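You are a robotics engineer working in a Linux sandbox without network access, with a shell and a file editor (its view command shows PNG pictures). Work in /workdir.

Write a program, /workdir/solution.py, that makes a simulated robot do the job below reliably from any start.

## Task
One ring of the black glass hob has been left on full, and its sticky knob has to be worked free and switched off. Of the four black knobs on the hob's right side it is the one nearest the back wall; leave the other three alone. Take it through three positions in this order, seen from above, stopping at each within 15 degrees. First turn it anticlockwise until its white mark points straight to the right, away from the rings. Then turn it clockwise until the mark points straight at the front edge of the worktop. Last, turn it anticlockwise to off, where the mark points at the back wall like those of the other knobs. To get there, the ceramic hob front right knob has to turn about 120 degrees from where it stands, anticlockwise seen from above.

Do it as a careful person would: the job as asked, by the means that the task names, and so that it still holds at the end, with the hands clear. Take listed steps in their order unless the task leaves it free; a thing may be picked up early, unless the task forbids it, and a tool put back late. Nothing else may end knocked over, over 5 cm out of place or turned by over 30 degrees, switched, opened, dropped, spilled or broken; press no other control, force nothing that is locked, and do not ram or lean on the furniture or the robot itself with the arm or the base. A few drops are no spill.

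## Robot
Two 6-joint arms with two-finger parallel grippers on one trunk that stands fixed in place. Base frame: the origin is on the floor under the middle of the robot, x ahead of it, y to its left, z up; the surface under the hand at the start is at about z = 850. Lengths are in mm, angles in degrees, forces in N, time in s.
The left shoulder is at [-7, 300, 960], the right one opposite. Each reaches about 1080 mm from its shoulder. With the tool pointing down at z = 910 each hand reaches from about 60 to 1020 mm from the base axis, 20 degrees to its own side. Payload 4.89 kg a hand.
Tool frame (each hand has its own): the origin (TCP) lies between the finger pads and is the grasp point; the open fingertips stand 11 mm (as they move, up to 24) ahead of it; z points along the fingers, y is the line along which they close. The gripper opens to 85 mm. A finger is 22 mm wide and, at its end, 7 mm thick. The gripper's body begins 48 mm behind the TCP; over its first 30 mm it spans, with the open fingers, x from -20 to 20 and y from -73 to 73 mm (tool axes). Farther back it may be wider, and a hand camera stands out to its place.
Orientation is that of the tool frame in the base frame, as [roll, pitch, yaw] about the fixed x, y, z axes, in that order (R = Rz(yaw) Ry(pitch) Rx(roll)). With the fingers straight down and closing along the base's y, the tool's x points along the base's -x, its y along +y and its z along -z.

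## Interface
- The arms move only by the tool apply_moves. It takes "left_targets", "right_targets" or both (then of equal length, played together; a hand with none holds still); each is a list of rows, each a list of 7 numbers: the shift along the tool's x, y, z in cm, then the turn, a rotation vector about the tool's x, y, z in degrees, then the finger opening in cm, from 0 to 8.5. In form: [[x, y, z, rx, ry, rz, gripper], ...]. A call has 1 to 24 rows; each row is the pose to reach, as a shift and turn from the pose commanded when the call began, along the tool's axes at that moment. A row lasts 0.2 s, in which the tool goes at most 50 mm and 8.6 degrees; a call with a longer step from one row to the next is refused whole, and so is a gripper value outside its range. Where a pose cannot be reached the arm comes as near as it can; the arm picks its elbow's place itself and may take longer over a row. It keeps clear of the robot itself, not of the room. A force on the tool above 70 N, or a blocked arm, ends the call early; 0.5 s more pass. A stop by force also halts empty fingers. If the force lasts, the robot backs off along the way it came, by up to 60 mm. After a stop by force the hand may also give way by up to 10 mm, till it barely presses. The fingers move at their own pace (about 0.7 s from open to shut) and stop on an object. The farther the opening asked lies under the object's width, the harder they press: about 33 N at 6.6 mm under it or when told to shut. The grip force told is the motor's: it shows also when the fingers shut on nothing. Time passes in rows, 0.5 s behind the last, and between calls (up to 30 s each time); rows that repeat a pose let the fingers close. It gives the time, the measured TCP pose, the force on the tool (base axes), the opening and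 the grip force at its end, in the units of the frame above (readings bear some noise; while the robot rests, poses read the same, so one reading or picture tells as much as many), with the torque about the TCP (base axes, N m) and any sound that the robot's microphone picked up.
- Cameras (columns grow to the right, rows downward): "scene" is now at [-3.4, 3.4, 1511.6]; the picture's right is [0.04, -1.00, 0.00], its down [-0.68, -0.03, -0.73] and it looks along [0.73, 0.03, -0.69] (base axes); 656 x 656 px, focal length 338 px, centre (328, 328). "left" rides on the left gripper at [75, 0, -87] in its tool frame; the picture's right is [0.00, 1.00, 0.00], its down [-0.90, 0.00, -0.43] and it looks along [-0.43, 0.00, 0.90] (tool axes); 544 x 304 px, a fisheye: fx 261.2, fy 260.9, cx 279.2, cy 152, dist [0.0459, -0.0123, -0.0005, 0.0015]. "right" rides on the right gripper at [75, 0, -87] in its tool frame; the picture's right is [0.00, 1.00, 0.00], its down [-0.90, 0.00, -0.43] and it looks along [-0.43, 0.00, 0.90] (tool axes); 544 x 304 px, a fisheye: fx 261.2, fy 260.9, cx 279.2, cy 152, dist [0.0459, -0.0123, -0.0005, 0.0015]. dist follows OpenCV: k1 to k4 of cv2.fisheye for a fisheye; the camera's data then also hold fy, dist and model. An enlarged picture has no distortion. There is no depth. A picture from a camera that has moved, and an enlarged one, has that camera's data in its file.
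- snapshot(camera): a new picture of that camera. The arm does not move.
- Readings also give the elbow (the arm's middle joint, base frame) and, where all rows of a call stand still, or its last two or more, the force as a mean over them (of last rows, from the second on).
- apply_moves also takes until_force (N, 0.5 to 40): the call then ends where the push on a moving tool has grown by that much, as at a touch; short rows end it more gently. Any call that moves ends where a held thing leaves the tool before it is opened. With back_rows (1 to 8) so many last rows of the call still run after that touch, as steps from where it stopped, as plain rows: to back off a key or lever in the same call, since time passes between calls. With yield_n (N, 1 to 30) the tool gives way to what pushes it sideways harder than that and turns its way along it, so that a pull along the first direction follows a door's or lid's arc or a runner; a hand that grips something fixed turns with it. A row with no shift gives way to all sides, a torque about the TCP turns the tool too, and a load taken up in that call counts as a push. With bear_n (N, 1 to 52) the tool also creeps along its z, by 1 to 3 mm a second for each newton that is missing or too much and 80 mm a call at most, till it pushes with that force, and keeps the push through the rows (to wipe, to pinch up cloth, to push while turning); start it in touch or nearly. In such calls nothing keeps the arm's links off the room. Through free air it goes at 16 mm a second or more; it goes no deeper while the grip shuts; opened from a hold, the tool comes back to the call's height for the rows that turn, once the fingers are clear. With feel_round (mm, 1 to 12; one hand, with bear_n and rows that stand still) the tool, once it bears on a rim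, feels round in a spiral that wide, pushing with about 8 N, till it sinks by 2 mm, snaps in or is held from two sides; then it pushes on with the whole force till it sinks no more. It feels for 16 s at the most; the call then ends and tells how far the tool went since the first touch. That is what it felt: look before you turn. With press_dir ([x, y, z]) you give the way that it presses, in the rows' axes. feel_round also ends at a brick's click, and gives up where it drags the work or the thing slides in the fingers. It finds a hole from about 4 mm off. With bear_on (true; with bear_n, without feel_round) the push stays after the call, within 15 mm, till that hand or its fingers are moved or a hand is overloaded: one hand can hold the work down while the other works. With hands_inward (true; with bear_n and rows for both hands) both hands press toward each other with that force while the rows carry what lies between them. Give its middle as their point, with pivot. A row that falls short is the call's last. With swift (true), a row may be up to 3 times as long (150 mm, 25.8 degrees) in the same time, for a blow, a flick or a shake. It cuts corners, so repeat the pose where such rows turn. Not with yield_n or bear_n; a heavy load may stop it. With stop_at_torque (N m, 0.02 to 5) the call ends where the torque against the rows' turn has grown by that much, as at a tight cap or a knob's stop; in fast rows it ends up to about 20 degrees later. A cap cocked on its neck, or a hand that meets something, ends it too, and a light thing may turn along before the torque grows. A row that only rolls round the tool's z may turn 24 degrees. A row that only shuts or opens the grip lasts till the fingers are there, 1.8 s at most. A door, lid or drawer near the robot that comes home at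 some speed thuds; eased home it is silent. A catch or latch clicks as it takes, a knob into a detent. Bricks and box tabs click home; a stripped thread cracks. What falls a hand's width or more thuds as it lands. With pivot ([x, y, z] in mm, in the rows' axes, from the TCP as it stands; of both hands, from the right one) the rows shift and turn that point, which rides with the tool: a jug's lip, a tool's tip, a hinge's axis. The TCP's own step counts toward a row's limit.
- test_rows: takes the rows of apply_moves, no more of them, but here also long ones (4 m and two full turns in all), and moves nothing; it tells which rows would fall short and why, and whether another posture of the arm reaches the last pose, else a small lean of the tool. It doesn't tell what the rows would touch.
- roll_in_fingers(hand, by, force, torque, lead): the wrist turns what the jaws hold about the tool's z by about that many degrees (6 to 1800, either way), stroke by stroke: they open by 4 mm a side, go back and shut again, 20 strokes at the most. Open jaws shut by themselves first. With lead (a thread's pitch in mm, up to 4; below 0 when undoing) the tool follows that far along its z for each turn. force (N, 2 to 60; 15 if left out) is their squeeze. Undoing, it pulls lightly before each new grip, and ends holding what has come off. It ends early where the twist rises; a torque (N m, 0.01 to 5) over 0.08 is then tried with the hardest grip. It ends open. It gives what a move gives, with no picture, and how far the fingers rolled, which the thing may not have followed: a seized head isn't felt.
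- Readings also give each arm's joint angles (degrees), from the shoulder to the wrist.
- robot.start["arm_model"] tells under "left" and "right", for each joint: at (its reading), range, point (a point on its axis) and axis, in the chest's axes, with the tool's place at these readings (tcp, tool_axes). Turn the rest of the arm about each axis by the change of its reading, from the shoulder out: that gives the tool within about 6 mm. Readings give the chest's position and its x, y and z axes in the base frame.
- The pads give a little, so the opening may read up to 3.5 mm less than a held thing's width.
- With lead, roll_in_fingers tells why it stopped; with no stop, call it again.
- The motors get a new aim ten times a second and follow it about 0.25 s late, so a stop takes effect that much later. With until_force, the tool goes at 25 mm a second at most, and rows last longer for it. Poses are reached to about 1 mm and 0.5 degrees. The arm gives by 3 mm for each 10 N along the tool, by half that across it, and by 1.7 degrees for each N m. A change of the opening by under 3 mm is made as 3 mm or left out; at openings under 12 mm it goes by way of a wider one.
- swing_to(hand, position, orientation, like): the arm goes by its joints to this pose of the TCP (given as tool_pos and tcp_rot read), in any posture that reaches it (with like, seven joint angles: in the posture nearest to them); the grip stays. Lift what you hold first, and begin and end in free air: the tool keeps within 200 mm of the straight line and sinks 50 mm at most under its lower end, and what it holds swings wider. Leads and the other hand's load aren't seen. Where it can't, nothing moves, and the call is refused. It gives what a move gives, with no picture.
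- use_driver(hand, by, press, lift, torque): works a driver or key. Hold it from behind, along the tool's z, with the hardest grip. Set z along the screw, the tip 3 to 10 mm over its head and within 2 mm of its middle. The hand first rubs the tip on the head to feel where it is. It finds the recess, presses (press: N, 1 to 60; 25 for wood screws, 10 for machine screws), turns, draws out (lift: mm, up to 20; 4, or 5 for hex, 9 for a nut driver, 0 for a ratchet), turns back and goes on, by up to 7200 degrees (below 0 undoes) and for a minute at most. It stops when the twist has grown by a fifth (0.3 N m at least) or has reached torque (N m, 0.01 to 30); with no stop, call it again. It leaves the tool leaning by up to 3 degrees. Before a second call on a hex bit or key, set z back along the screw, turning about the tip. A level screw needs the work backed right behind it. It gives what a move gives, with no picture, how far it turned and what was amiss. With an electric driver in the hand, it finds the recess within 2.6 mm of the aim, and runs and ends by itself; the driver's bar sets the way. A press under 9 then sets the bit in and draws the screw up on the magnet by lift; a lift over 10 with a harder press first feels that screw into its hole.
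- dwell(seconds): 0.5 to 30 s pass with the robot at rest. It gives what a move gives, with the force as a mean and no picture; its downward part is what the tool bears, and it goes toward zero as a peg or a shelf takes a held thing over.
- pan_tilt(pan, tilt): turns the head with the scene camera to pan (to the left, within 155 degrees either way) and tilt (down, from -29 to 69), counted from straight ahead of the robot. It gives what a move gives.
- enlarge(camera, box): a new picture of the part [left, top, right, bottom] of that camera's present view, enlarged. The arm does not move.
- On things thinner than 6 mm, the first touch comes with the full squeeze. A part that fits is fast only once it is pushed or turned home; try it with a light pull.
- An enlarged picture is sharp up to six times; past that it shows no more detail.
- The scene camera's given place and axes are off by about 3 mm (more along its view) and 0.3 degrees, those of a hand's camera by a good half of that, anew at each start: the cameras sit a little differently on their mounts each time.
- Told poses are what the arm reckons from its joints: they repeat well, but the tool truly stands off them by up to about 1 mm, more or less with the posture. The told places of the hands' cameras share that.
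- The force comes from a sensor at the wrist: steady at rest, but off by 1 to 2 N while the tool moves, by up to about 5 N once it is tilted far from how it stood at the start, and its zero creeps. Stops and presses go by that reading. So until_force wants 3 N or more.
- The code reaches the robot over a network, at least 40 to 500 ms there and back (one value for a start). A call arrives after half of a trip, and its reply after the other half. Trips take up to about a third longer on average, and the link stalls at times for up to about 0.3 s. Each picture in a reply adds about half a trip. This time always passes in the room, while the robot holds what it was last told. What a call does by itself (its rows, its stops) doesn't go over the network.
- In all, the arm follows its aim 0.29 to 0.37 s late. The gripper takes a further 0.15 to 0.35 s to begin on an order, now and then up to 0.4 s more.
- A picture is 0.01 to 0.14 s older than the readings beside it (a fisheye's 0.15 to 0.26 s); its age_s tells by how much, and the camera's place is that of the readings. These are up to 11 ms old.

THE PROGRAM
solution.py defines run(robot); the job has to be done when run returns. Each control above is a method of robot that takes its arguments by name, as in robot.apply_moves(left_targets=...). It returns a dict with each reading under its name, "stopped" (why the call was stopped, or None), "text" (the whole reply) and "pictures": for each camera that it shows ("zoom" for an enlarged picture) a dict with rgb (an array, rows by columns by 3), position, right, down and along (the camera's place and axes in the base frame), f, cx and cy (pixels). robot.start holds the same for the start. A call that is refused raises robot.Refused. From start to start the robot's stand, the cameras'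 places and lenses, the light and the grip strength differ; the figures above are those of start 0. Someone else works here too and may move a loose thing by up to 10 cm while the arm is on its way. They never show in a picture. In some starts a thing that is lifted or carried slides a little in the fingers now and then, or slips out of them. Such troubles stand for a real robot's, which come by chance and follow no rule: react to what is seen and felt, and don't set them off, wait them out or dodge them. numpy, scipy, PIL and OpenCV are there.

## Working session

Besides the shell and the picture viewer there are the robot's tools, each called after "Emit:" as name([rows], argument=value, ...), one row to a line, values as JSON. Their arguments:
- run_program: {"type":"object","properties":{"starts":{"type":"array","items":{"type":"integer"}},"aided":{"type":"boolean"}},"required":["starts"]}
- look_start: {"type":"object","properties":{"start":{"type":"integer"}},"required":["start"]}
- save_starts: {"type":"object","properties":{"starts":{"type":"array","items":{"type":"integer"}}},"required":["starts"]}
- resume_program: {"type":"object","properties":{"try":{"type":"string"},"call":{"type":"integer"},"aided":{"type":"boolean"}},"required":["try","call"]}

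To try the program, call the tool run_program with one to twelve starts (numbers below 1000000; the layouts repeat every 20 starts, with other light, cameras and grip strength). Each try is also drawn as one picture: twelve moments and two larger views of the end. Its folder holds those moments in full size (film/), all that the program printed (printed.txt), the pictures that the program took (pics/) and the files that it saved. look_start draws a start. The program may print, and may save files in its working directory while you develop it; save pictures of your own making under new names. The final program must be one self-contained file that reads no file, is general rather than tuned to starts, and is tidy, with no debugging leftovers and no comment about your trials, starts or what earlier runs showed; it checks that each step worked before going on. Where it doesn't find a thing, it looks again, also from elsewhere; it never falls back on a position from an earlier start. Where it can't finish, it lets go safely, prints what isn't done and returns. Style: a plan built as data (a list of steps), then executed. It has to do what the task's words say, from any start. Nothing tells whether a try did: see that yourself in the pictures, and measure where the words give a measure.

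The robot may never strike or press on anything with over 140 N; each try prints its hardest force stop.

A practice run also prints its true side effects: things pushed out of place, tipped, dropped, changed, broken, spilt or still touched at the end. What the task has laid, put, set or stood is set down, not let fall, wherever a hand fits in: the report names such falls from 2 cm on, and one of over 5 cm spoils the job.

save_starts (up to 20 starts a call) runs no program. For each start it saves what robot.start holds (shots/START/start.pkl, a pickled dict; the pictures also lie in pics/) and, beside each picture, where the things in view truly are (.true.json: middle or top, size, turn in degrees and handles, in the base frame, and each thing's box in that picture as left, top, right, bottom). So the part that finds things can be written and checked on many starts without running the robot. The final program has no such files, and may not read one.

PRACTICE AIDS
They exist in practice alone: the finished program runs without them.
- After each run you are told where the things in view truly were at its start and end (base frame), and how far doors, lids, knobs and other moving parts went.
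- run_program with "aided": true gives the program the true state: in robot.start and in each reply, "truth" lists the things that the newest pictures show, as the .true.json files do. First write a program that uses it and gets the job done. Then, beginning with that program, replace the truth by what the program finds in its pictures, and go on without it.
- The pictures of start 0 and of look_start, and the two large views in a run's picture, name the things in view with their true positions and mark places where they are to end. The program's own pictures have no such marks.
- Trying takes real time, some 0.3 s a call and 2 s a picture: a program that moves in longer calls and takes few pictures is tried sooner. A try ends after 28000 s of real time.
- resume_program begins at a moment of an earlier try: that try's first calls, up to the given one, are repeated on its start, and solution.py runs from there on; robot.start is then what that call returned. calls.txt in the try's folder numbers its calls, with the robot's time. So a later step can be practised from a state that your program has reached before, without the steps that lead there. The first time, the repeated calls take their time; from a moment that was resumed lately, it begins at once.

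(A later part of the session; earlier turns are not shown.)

View /workdir/pics/ov0.png

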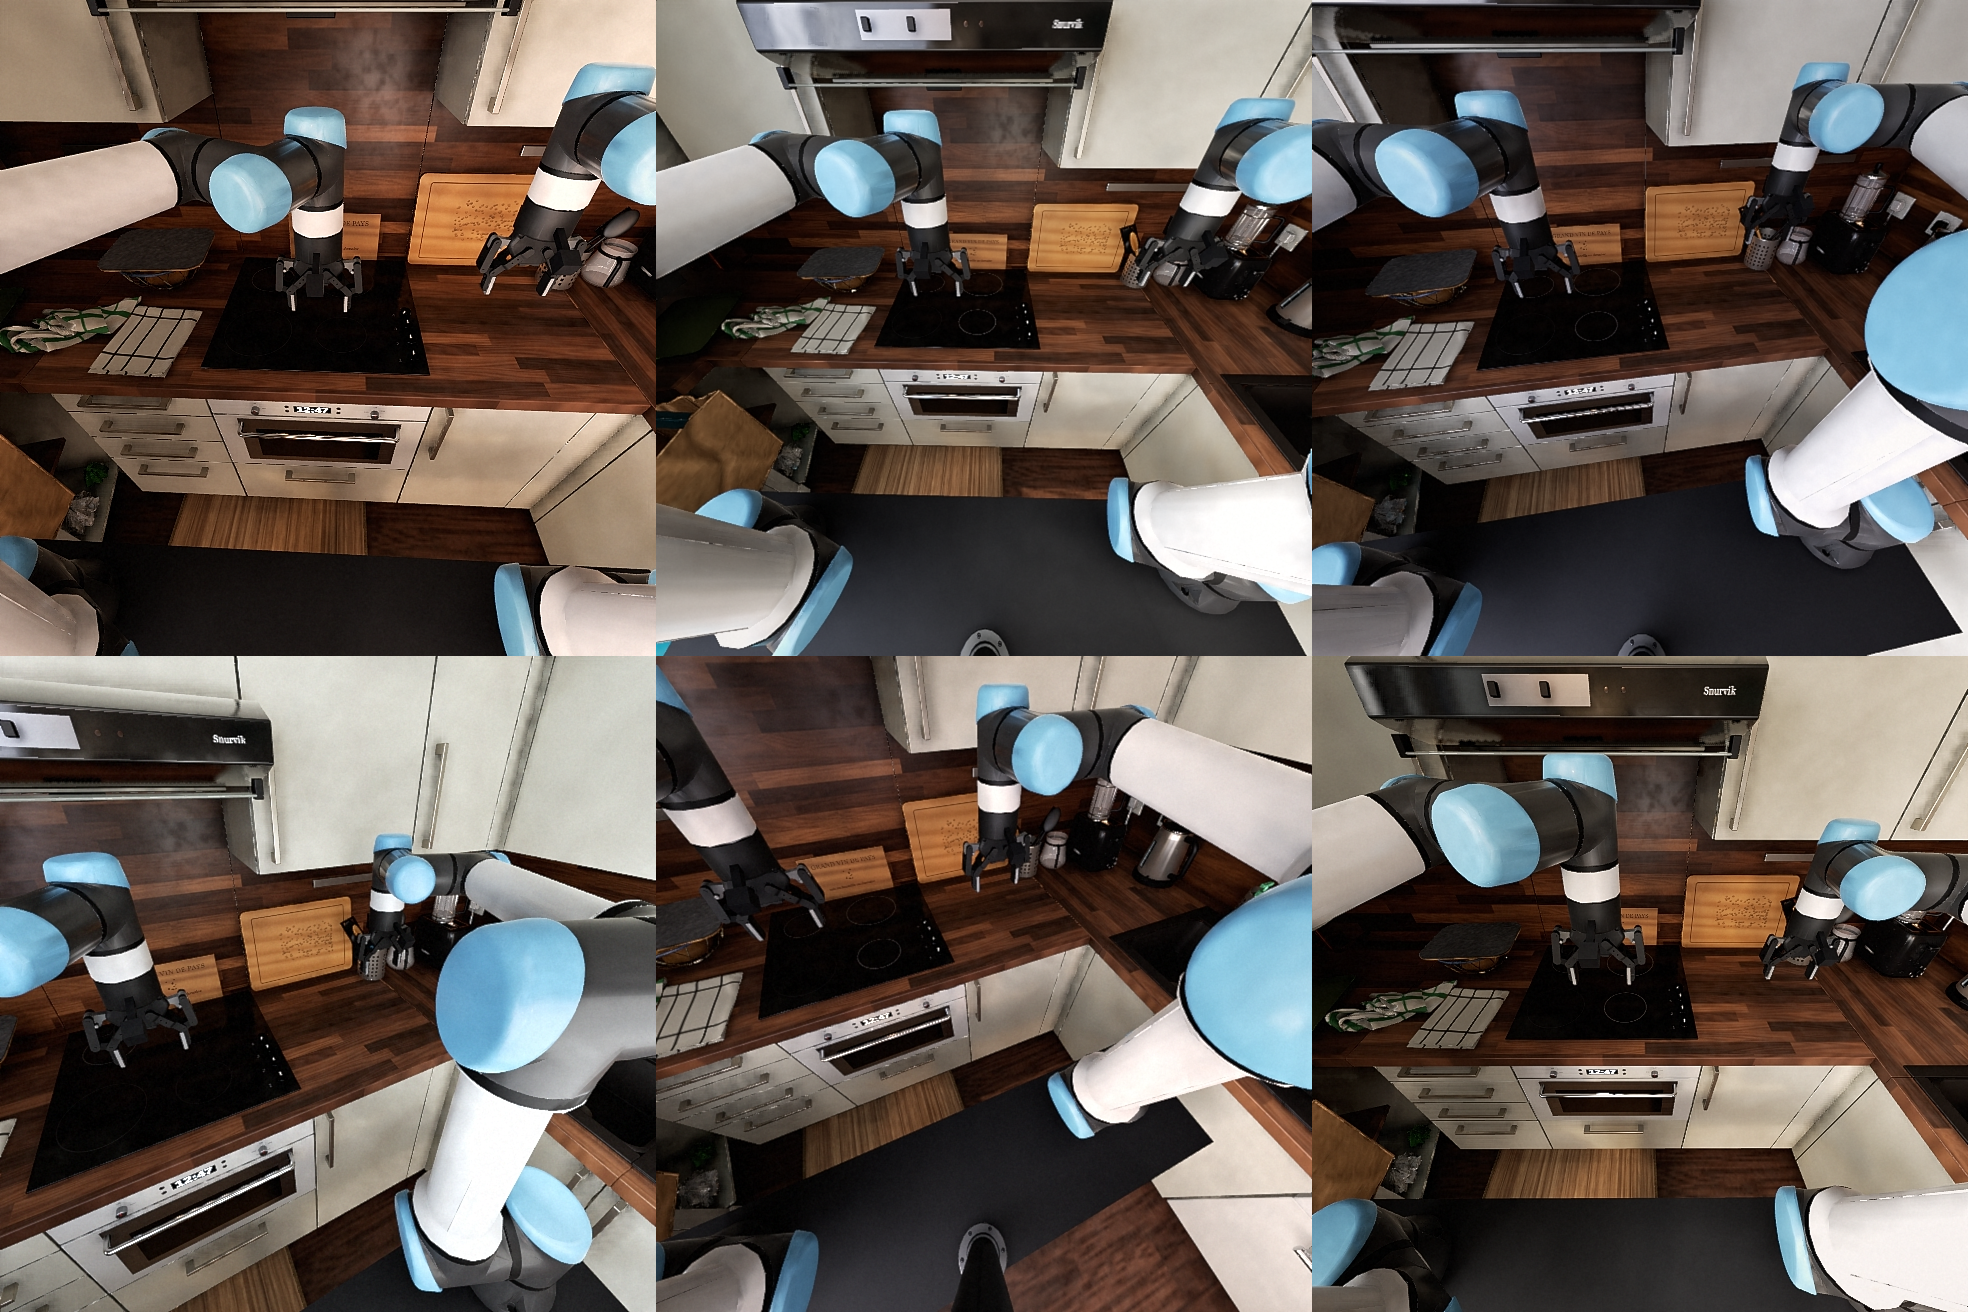

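View /workdir/pics/ovr.png

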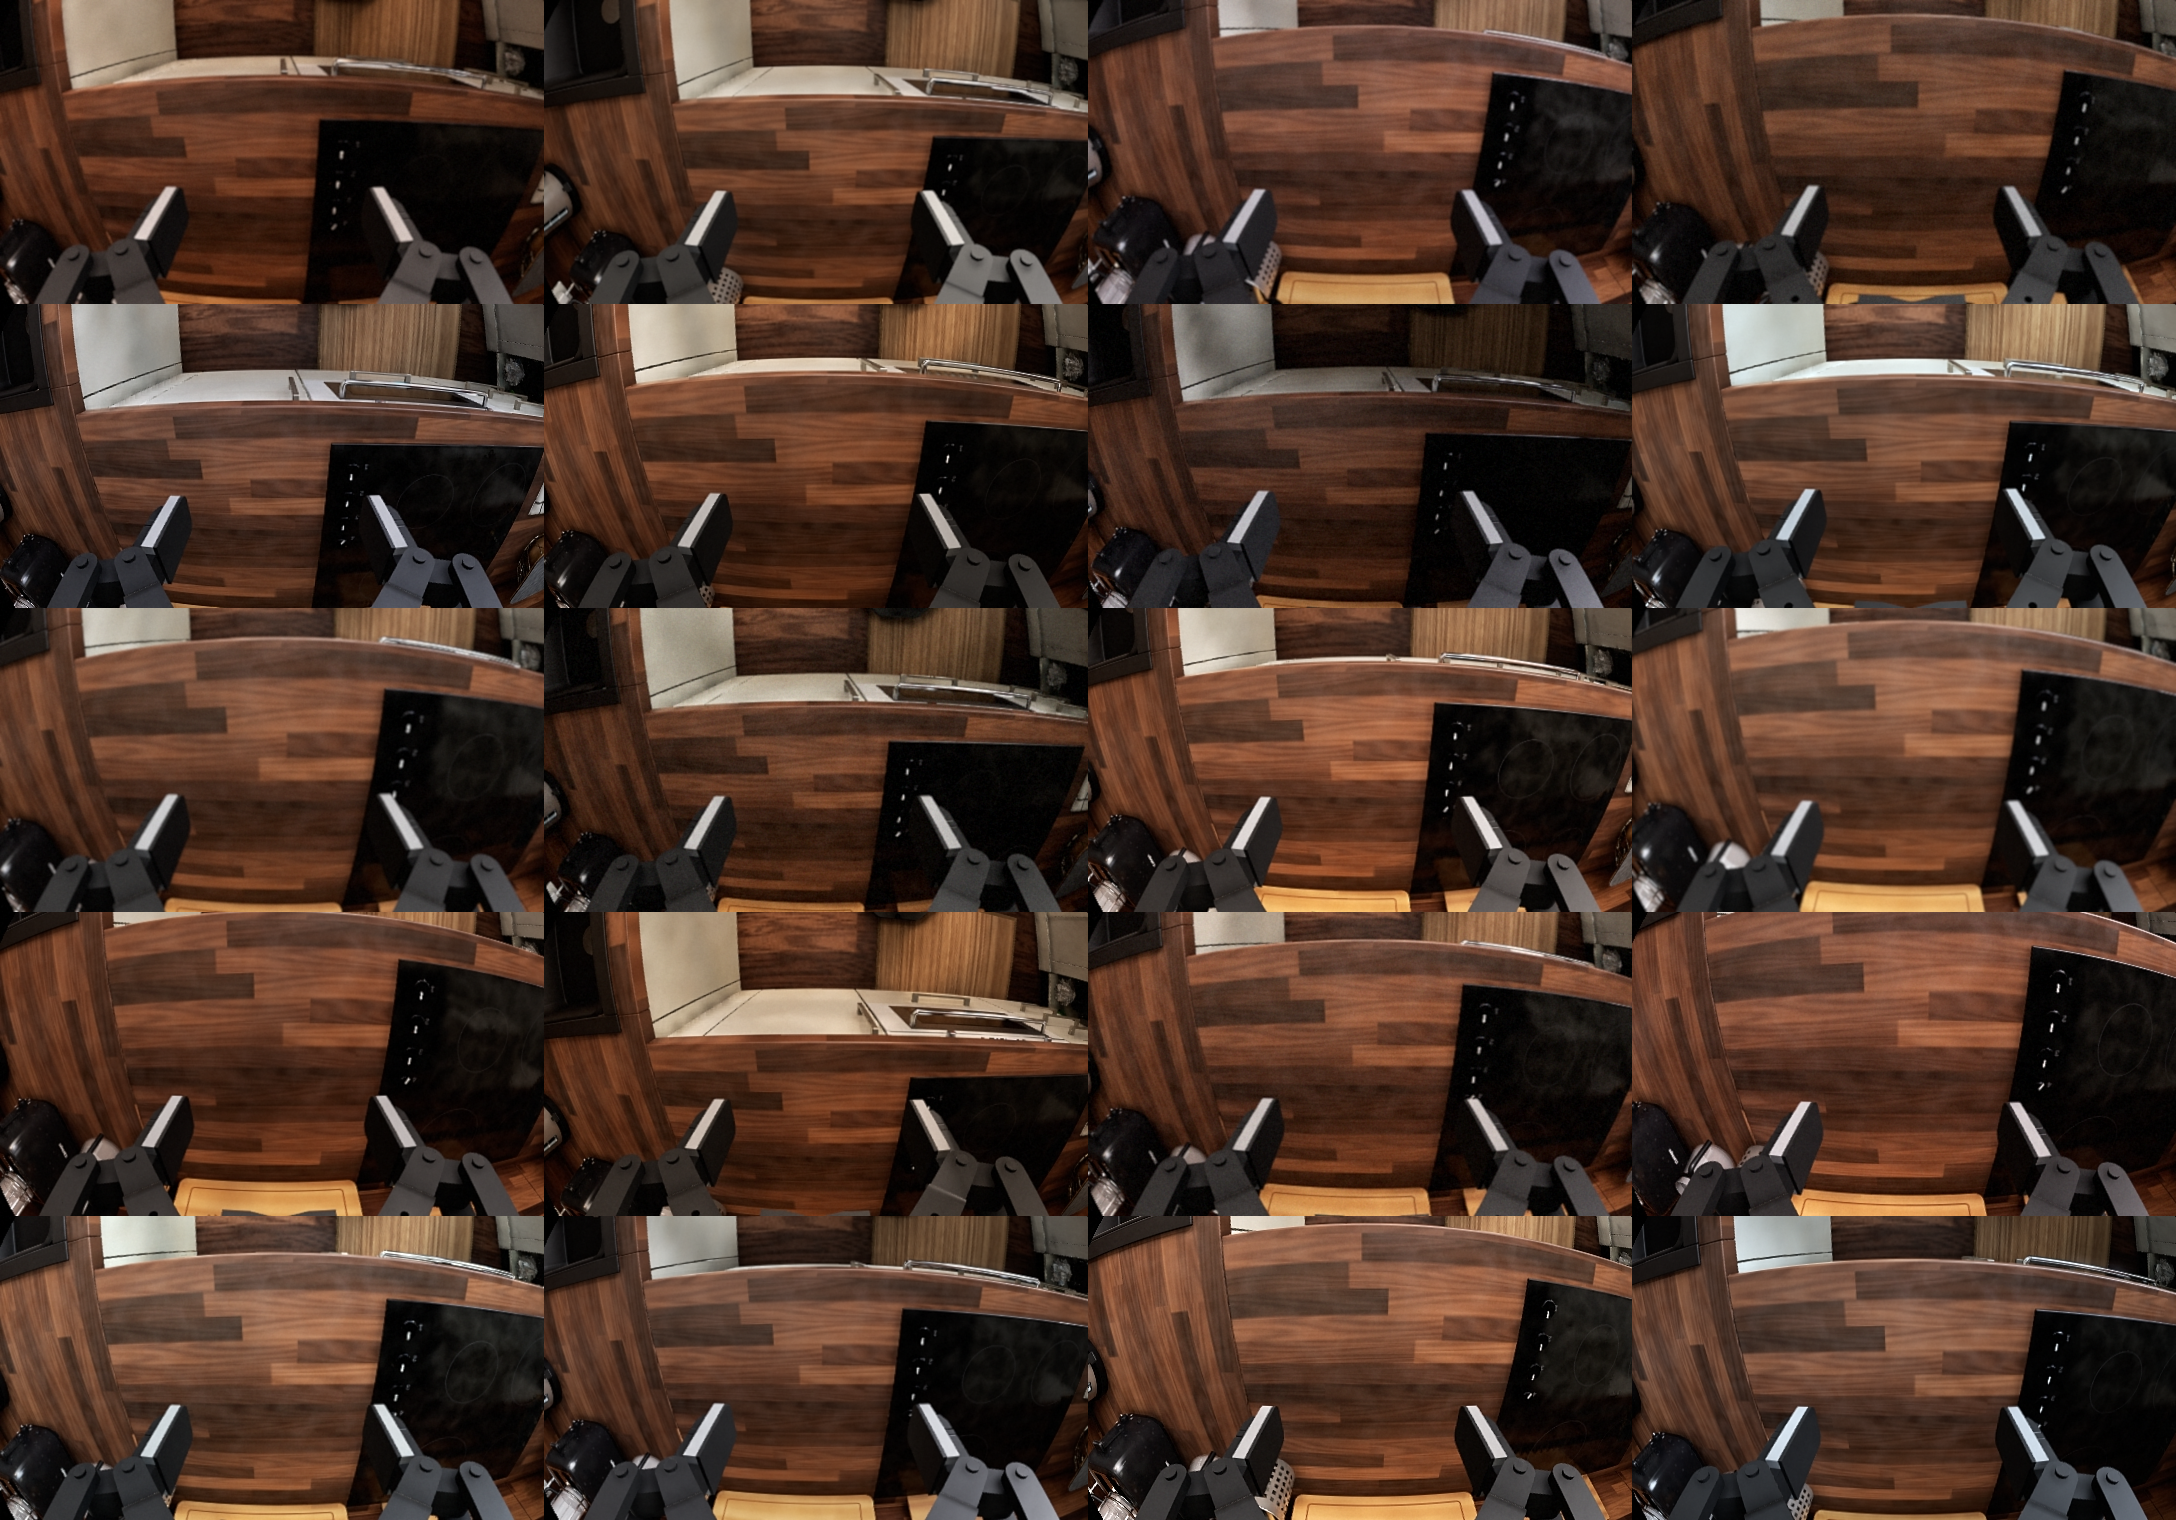

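```bash
cd /workdir; cat > solution.py <<'E'
import numpy as np, pickle
from scipy.spatial.transform import Rotation as Rot
def down(yaw=0,tilt=0):
    return Rot.from_euler('z',yaw,degrees=True)*Rot.from_euler('y',tilt,degrees=True)*Rot.from_euler('xyz',[180,0,180],degrees=True)
class A:
    def __init__(s,robot):
        s.r=robot; s.last=robot.start
    def pose(s):
        return np.array(s.last['right_tool_pos']),Rot.from_euler('xyz',s.last['right_tcp_rot'],degrees=True)
    def go(s,p,R,g,step=30,**k):
        p0,R0=s.pose()
        d=R0.inv().apply(np.array(p)-p0); rv=(R0.inv()*R).as_rotvec(degrees=True)
        n=int(max(1,np.ceil(np.linalg.norm(d)/step),np.ceil(np.linalg.norm(rv)/8)))
        rows=[[*(d*i/n/10),*(rv*i/n),g/10] for i in range(1,n+1)]
        s.last=s.r.apply_moves(right_targets=[[float(x) for x in r] for r in rows],**k)
        print(s.last['text'])
        return s.last
def run(robot):
    a=A(robot)
    k=[t for t in robot.start['truth'] if 'front right knob' in t['name']][0] if isinstance(robot.start['truth'],list) else None
    print(robot.start['truth'])
    c=np.array(k['centre'])
    p,R=a.pose()
    a.go([p[0],p[1],1020],down(),85)
    a.go([c[0]-90,c[1],1020],down(),85)
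    robot.enlarge(camera='right',box=[200,40,360,220])
    a.go([c[0]-30,c[1],950],down(),85)
    robot.enlarge(camera='right',box=[200,40,360,220])
    a.go([c[0],c[1],910],down(),85)
    robot.enlarge(camera='right',box=[200,100,360,260])
    a.go([c[0],c[1],910],down(60),85)
    robot.enlarge(camera='right',box=[200,100,360,260])
    a.go([c[0],c[1],910],down(-60),85)
    robot.enlarge(camera='right',box=[200,100,360,260])
    robot.enlarge(camera='scene',box=[340,240,480,380])
E
```

```text
(no output)
```

Emit:
run_program(starts=[0], aided=true)

```text
start 0: the program ran to its end; ended at 14 s after 12 calls; force stops 0; side effects: none; picture: runs/002_start0/film.png
truly, at the start (base frame, mm): ceramic hob front right knob middle [754.0, -192.0, 865.0], turned to 210.0 degrees (shut 0.0, open 210.0); ceramic hob front left knob middle [580.0, -192.0, 865.0], turned to 0.0 degrees (shut 0.0, open 210.0); ceramic hob back left knob middle [638.0, -192.0, 865.0], turned to 0.0 degrees (shut 0.0, open 210.0); ceramic hob back right knob middle [696.0, -192.0, 865.0], turned to 0.0 degrees (shut 0.0, open 210.0); oven temperature dial middle [492.0, -101.0, 736.0], turned to 0.0 degrees (shut 0.0, open 270.0); cooker hood visor middle [639.0, 62.0, 1509.0], slid to 0.0 (shut 0.0, open 90.0); oven mode dial middle [492.0, 214.0, 736.0], turned to 0.0 degrees (shut 0.0, open 180.0)
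truly, at the end (base frame, mm): ceramic hob front right knob middle [754.0, -192.0, 865.0], turned to 210.0 degrees (shut 0.0, open 210.0); ceramic hob back right knob middle [696.0, -192.0, 865.0], turned to 0.0 degrees (shut 0.0, open 210.0); ceramic hob back left knob middle [638.0, -192.0, 865.0], turned to 0.0 degrees (shut 0.0, open 210.0); ceramic hob front left knob middle [580.0, -192.0, 865.0], turned to 0.0 degrees (shut 0.0, open 210.0); oven temperature dial middle [492.0, -101.0, 736.0], turned to 0.0 degrees (shut 0.0, open 270.0); wine crate lid middle [1074.0, 25.0, 932.0], turned -90.0 degrees; carving board middle [1062.0, -450.0, 1000.0], turned -90.0 degrees; cooker hood visor middle [639.0, 62.0, 1509.0], slid to 0.0 (shut 0.0, open 90.0); oven mode dial middle [492.0, 214.0, 736.0], turned to 0.0 degrees (shut 0.0, open 180.0)
truly, parts that move: ceramic hob front right knob turns from 0 (shut) to 210 (open) degrees: 210 at the start, 210 to 210 on the way, 210 at the end; ceramic hob front left knob turns from 0 (shut) to 210 (open) degrees: 0 at the start, 0 to 0 on the way, 0 at the end; ceramic hob back left knob turns from 0 (shut) to 210 (open) degrees: 0 at the start, 0 to 0 on the way, 0 at the end; ceramic hob back right knob turns from 0 (shut) to 210 (open) degrees: 0 at the start, 0 to 0 on the way, 0 at the end; oven temperature dial turns from 0 (shut) to 270 (open) degrees: 0 at the start, 0 to 0 on the way, 0 at the end; cooker hood visor slides from 0 (shut) to 90 (open) mm: 0 at the start, 0 to 0 on the way, 0 at the end; oven mode dial turns from 0 (shut) to 180 (open) degrees: 0 at the start, 0 to 0 on the way, 0 at the end
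ht joints allow a turn about the tool's z of: [160.0, -180.0]
chest position: [-0.1, 0.1, 960.3]
chest axes: [[1.0, 0.0, 0.0], [0.0, 1.0, -0.0001], [0.0, 0.0001, 1.0]]
head pan, tilt: [2.4, 43.3]
clock: 7.3
left_tool_pos: [473.2, 35.7, 1121.4]
left_tcp_rot: [-180.0, 0.0, -179.9]
left_force: [0.6, -0.3, -0.5]
left_wrist_torque: [0.07, 0.08, -0.01]
left_width: 85.2
left_grasp_force: 0.0
left_joint angles: [29.2, 7.6, 0.0, 85.0, 92.6, 90.0, 29.2]
left_elbow: [105.9, 386.0, 1381.1]
right_tool_pos: [753.8, -192.1, 910.7]
right_tcp_rot: [180.0, 0.0, -179.6]
right_force: [-0.4, 0.7, 0.8]
right_wrist_torque: [-0.09, -0.07, 0.0]
right_width: 85.2
right_grasp_force: 0.1
right_joint angles: [7.6, 36.8, 0.0, 75.3, 112.1, 90.0, 7.2]
right_elbow: [311.9, -379.0, 1300.0]
right joints allow a turn about the tool's z of: [160.0, -180.0]
chest position: [-0.1, -0.0, 960.3]
chest axes: [[1.0, 0.0, 0.0], [0.0, 1.0, -0.0001], [0.0, 0.0001, 1.0]]
head pan, tilt: [2.4, 43.3]
clock: 9.9
left_tool_pos: [473.3, 35.7, 1121.4]
left_tcp_rot: [-180.0, 0.0, -179.9]
left_force: [0.7, -0.3, -0.5]
left_wrist_torque: [0.06, 0.09, -0.01]
left_width: 85.2
left_grasp_force: 0.0
left_joint angles: [29.2, 7.6, 0.0, 85.0, 92.6, 90.0, 29.2]
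left_elbow: [105.9, 386.0, 1381.1]
right_tool_pos: [753.9, -192.2, 909.5]
right_tcp_rot: [179.9, 0.1, -120.2]
right_force: [0.0, 0.5, 0.0]
right_wrist_torque: [-0.07, -0.02, 0.01]
right_width: 85.2
right_grasp_force: 0.0
right_joint angles: [7.6, 36.9, 0.0, 75.3, 112.2, 89.9, -52.2]
right_elbow: [311.9, -379.0, 1300.0]
right joints allow a turn about the tool's z of: [220.0, -120.0]
chest position: [-0.1, -0.0, 960.3]
chest axes: [[1.0, 0.0, 0.0], [0.0, 1.0, 0.0], [0.0, 0.0, 1.0]]
head pan, tilt: [2.4, 43.3]
clock: 13.9
left_tool_pos: [473.3, 35.7, 1121.4]
left_tcp_rot: [-180.0, 0.0, -179.9]
left_force: [0.8, 0.1, -0.6]
left_wrist_torque: [-0.01, 0.11, -0.01]
left_width: 85.2
left_grasp_force: 0.0
left_joint angles: [29.2, 7.6, 0.0, 85.0, 92.6, 90.0, 29.2]
left_elbow: [105.9, 386.0, 1381.1]
right_tool_pos: [753.9, -192.2, 909.7]
right_tcp_rot: [-179.9, 0.1, 120.2]
right_force: [-0.4, 0.6, 0.3]
right_wrist_torque: [-0.09, -0.06, 0.01]
right_width: 85.2
right_grasp_force: 0.0
right_joint angles: [7.7, 36.9, 0.0, 75.3, 112.2, 90.1, 67.5]
right_elbow: [311.9, -379.0, 1300.0]
right joints allow a turn about the tool's z of: [100.0, -240.0]
chest position: [-0.1, -0.0, 960.3]
chest axes: [[1.0, 0.0, 0.0], [0.0, 1.0, 0.0], [0.0, 0.0, 1.0]]
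head pan, tilt: [2.4, 43.3]
```

```bash
cd /workdir; ls runs/002_start0 runs/002_start0/pics; cat runs/002_start0/calls.txt; head -c 2500 runs/002_start0/printed.txt; cat runs/002_start0/pics/*zoom*.json
```

```text
runs/002_start0:
calls.txt
film
film.png
pics
printed.txt
solution.py

runs/002_start0/pics:
000_left.json
000_left.png
000_right.json
000_right.png
000_scene.json
000_scene.png
003_zoom.json
003_zoom.png
006_zoom.json
006_zoom.png
008_zoom.json
008_zoom.png
010_zoom.json
010_zoom.png
013_zoom.json
013_zoom.png
014_zoom.json
014_zoom.png
1 1.8 s apply_moves
2 4.1 s apply_moves
3 4.3 s enlarge
4 5.9 s apply_moves
5 6.1 s enlarge
6 7.3 s apply_moves
7 7.5 s enlarge
8 9.9 s apply_moves
9 10.1 s enlarge
10 13.9 s apply_moves
11 14.1 s enlarge
12 14.3 s enlarge
[{'name': 'ceramic hob front right knob', 'centre': [754.0, -192.0, 865.0], 'handles': [[754.0, -192.0, 867.0]], 'moves': 'turns', 'axis': [0.0, 0.0, -1.0], 'pivot': [754.0, -192.0, 855.0], 'now': 210.0, 'shut_open': [0.0, 210.0]}, {'name': 'ceramic hob front left knob', 'centre': [580.0, -192.0, 865.0], 'handles': [[580.0, -192.0, 867.0]], 'moves': 'turns', 'axis': [0.0, 0.0, -1.0], 'pivot': [580.0, -192.0, 855.0], 'now': 0.0, 'shut_open': [0.0, 210.0]}, {'name': 'ceramic hob back left knob', 'centre': [638.0, -192.0, 865.0], 'handles': [[638.0, -192.0, 867.0]], 'moves': 'turns', 'axis': [0.0, 0.0, -1.0], 'pivot': [638.0, -192.0, 855.0], 'now': 0.0, 'shut_open': [0.0, 210.0]}, {'name': 'ceramic hob back right knob', 'centre': [696.0, -192.0, 865.0], 'handles': [[696.0, -192.0, 867.0]], 'moves': 'turns', 'axis': [0.0, 0.0, -1.0], 'pivot': [696.0, -192.0, 855.0], 'now': 0.0, 'shut_open': [0.0, 210.0]}, {'name': 'oven temperature dial', 'centre': [492.0, -101.0, 736.0], 'handles': [[490.0, -101.0, 736.0]],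 'moves': 'turns', 'axis': [1.0, 0.0, 0.0], 'pivot': [500.0, -101.0, 736.0], 'now': 0.0, 'shut_open': [0.0, 270.0]}, {'name': 'cooker hood visor', 'centre': [639.0, 62.0, 1509.0], 'handles': [[599.0, 60.0, 1508.0]], 'moves': 'slides', 'axis': [-1.0, 0.0, 0.0], 'now': 0.0, 'shut_open': [0.0, 90.0]}, {'name': 'oven mode dial', 'centre': [492.0, 214.0, 736.0], 'handles': [[490.0, 214.0, 736.0]], 'moves': 'turns', 'axis': [1.0, 0.0, 0.0], 'pivot': [500.0, 214.0, 736.0], 'now': 0.0, 'shut_open': [0.0, 180.0]}]
clock: 1.8
left_tool_pos: [473.2, 35.7, 1121.4]
left_tcp_rot: [-180.0, 0.0, -179.9]
left_force: [0.1, -0.1, -0.2]
left_wrist_torque: [0.02, 0.01, 0.0]
left_width: 85.2
left_grasp_force: 0.0
left_joint angles: [29.2, 7.6, 0.0, 85.0, 92.6, 90.0, 29.2]
left_elbow: [105.9, 386.0, 1381.1]
right_tool_pos: [476.1, -296.6, 1020.1]
right_tcp_rot: [-180.0, 0.0, 179.9]
right_force: [-0.4, 0.2, 1.0]
right_wrist_torque: [-0.02, -0.08, 0.01]
right_width: 85.2
right_grasp_force: 0.1
right_joint angles: [-1.4, -8.2, 0.0, 115.8, 107.6, 90.0, -1.4]
right_elbow: [0.0, -411.2, 1380.9]
right joints allow a turn about the tool's z of: [170.0, -170.0]
chest position: [-0.1, -0.0, 960.3]
chest axes: [[1.0, 0.0, 0.0], [0.0, 1.0, 0.0], [0.0, 0.0, 1.0]]
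head pan, tilt: [2.4, 43.3]
clock: 4.1
left_tool_pos: [473.3, 35.8, 1121.4]
left_tcp_rot: [-180.0, 0.0, -179.9]
left_force: [0.5, 0.0, -0.3]
left_wrist_torque: [0.0, 0.07, 0.0]
left_width: 85.2
left_grasp_force: 0.1
left_joint angles{"position": [589.2, -191.2, 1107.8], "right": [0.0017, 1.0, 0.0009], "down": [0.9035, -0.0019, 0.4286], "along": [0.4286, 0.0001, -0.9035], "f": 733.7, "cx": 269.2, "cy": 342.9, "age_s": 0.158}{"position": [649.8, -191.2, 1037.3], "right": [0.0016, 1.0, 0.0017], "down": [0.9036, -0.0022, 0.4284], "along": [0.4284, 0.0009, -0.9036], "f": 733.7, "cx": 269.2, "cy": 342.9, "age_s": 0.155}{"position": [679.4, -192.4, 997.9], "right": [-0.0071, 1.0, 0.0017], "down": [0.9032, 0.0057, 0.4291], "along": [0.4291, 0.0045, -0.9032], "f": 818.8, "cx": 269.1, "cy": 172.8, "age_s": 0.162}{"position": [716.7, -256.8, 997.0], "right": [-0.8634, 0.5045, 0.0028], "down": [0.4561, 0.7781, 0.4319], "along": [0.2158, 0.3741, -0.9019], "f": 818.8, "cx": 269.1, "cy": 172.8, "age_s": 0.168}{"position": [716.9, -126.7, 997.0], "right": [0.864, 0.5035, -0.0012], "down": [0.4548, -0.7795, 0.4306], "along": [0.2158, -0.3726, -0.9025], "f": 818.8, "cx": 269.1, "cy": 172.8, "age_s": 0.165}{"position": [-3.4, 3.4, 1511.6], "right": [0.0417, -0.9991, 0.0], "down": [-0.6848, -0.0286, -0.7282], "along": [0.7275, 0.0304, -0.6854], "f": 1583.5, "cx": -56.2, "cy": 412.3, "age_s": 0.042}
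```

View /workdir/runs/002_start0/film.png

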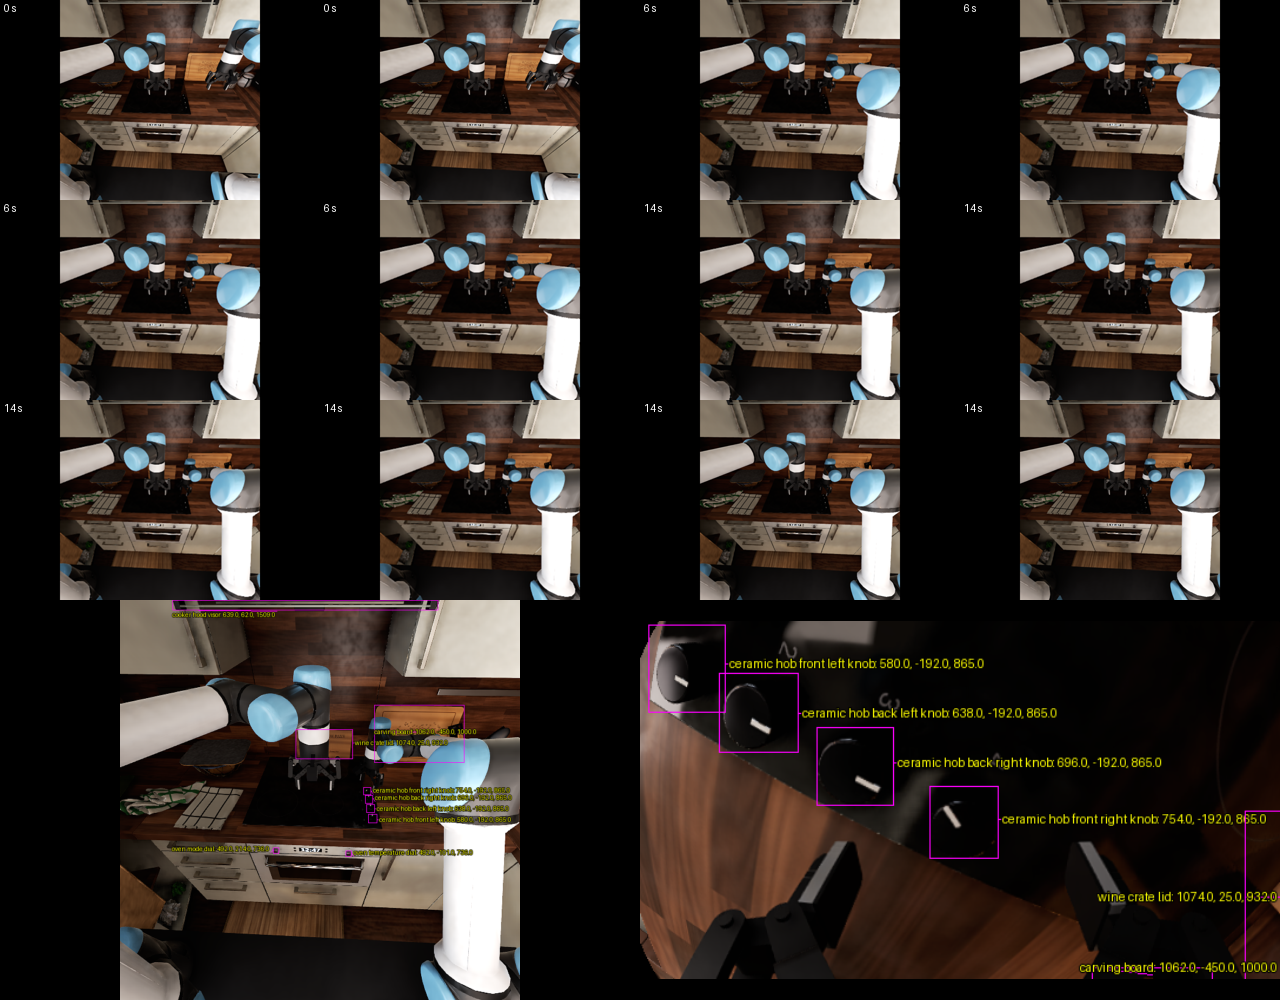

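```bash
cd /workdir; python -c "
from PIL import Image; import numpy as np,glob
fs=sorted(glob.glob('runs/002_start0/pics/*zoom.png'))
W=Image.new('RGB',(1980,1320))
for i,f in enumerate(fs):
    im=Image.open(f); print(im.size)
    a=(np.asarray(im)/255.)**0.55*255
    W.paste(Image.fromarray(a.astype('uint8')),(660*(i%3),660*(i//3)))
W.save('pics/z.png')"
```

```text
(544, 544)
(544, 544)
(544, 544)
(544, 544)
(544, 544)
(656, 656)
```

View /workdir/pics/z.png

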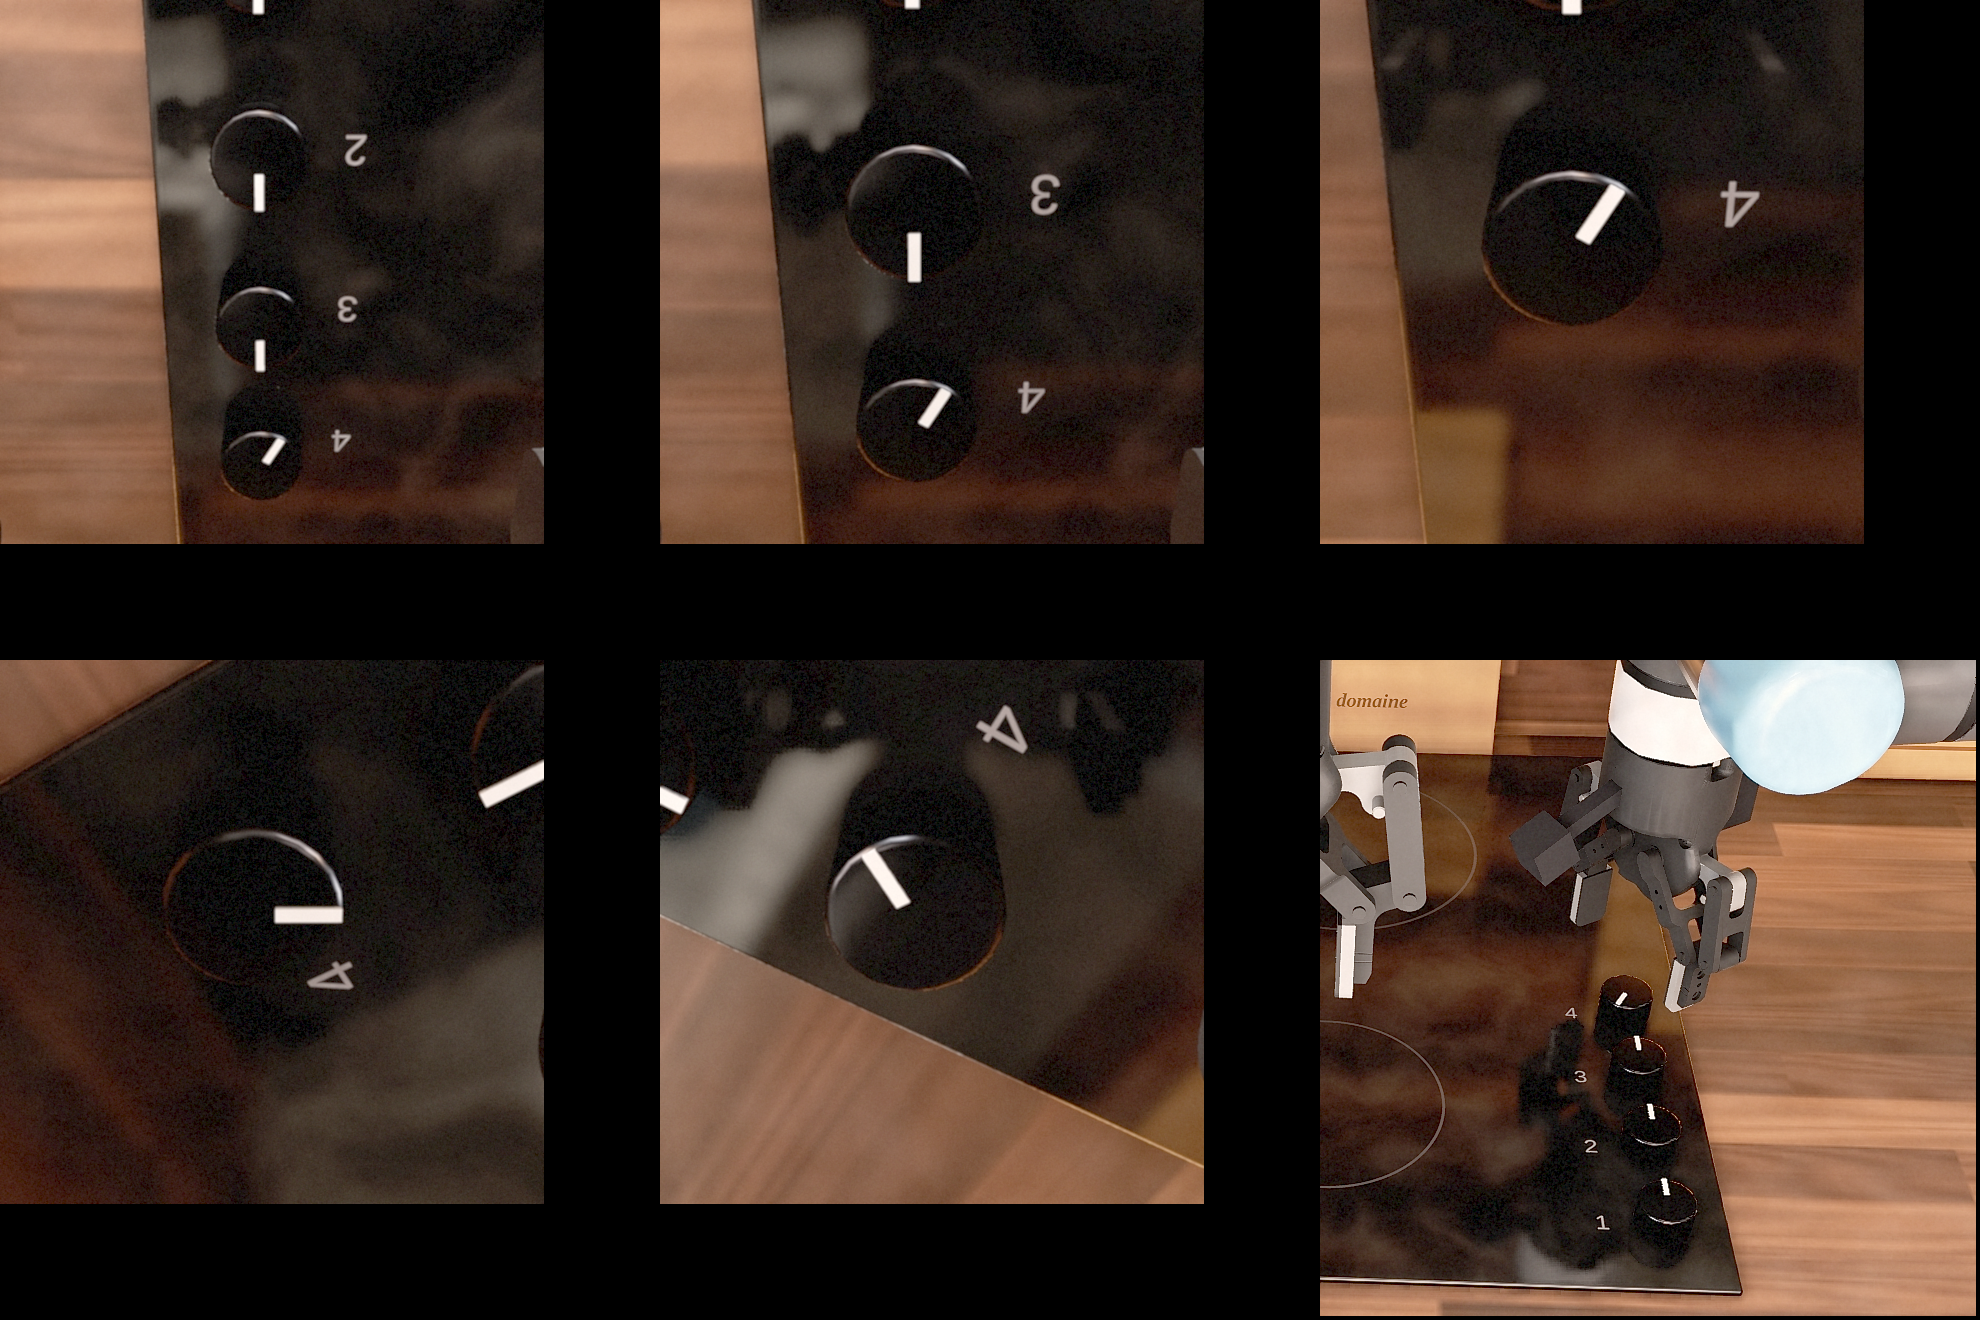

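```bash
cd /workdir; cat > meas.py <<'E'
import numpy as np,json,cv2,glob
from PIL import Image
def load(f):
    p=json.load(open(f.replace('.png','.json')));p['rgb']=np.asarray(Image.open(f).convert('RGB'))
    for k in('position','right','down','along'):p[k]=np.array(p[k])
    return p
def proj(p,P):
    d=P-p['position'];x,y,z=d@p['right'],d@p['down'],d@p['along']
    return p['cx']+p['f']*x/z,p['cy']+p['f']*y/z
def rect(p,c,z,half=30,res=0.1):
    g=np.arange(-half,half,res);X,Y=np.meshgrid(c[0]-g,c[1]-g,indexing='ij')
    u,v=proj(p,np.stack([X,Y,np.full_like(X,z)],-1))
    return cv2.remap(p['rgb'],u.astype('f4'),v.astype('f4'),cv2.INTER_LINEAR),X,Y
if __name__=='__main__':
  fs=sorted(glob.glob('runs/002_start0/pics/*zoom.png'))
  for z in (873,875,877,879):
    out=[]
    for f in fs:
        im,X,Y=rect(load(f),(754,-192),z)
        g=im.min(2);m=(g>0.6*g.max()).astype('uint8')
        n,l,st,_=cv2.connectedComponentsWithStats(m);k=l==1+np.argmax(st[1:,4])
        P=np.c_[X[k],Y[k]];c=P.mean(0);w,v=np.linalg.eigh(np.cov(P.T))
        print(z,(c-[754,-192]).round(2),np.sqrt(12*w).round(2),np.degrees(np.arctan2(v[1,1],v[0,1]))%180)
        a=((im/255.)**.5*255).astype('uint8');cv2.circle(a,(300,300),180,(0,255,0),1);out.append(a)
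    Image.fromarray(np.vstack([np.hstack(out[:3]),np.hstack(out[3:])])).save(f'pics/r{z}.png')
E
python meas.py
```

```text
873 [-8.04  2.27] [ 2.96 12.13] 150.2075094525702
873 [-7.91  2.3 ] [ 2.85 12.24] 150.1074890087452
873 [-7.39  2.15] [ 2.77 12.02] 149.71903594009962
873 [-5.47  4.01] [ 2.83 11.77] 149.71219297097204
873 [-9.73  2.81] [ 2.76 12.28] 150.7837612632336
873 [-3.5   5.54] [ 2.75 12.21] 150.14469052084422
875 [-9.37  2.26] [ 2.93 12.01] 150.211633635473
875 [-9.08  2.28] [ 2.81 12.08] 150.07938773028079
875 [-8.46  2.11] [ 2.73 11.85] 149.77968414866132
875 [-5.99  2.9 ] [ 2.79 11.57] 149.70290994410345
875 [-10.17   3.81] [ 2.71 12.09] 150.6911725779839
875 [-5.87  6.13] [ 2.75 12.18] 150.1470321417458
877 [-10.71   2.25] [ 2.9  11.91] 150.15832334375784
877 [-10.26   2.26] [ 2.78 11.93] 150.13072940731595
877 [-9.54  2.07] [ 2.68 11.65] 149.7735686138759
877 [-6.5   1.79] [ 2.74 11.39] 149.70600232533243
877 [-10.62   4.83] [ 2.67 11.88] 150.7057801805639
877 [-8.22  6.73] [ 2.74 12.15] 150.13406559580227
879 [-12.04   2.23] [ 2.88 11.8 ] 150.2279041135353
879 [-11.36   2.2 ] [ 2.76 11.63] 149.94002967446374
879 [-10.62   2.03] [ 2.64 11.46] 149.73627183312578
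879 [-7.02  0.68] [ 2.7 11.2] 149.7288084049769
879 [-11.06   5.83] [ 2.62 11.68] 150.73591475428185
879 [-10.6    7.33] [ 2.74 12.13] 150.1503082670999
```

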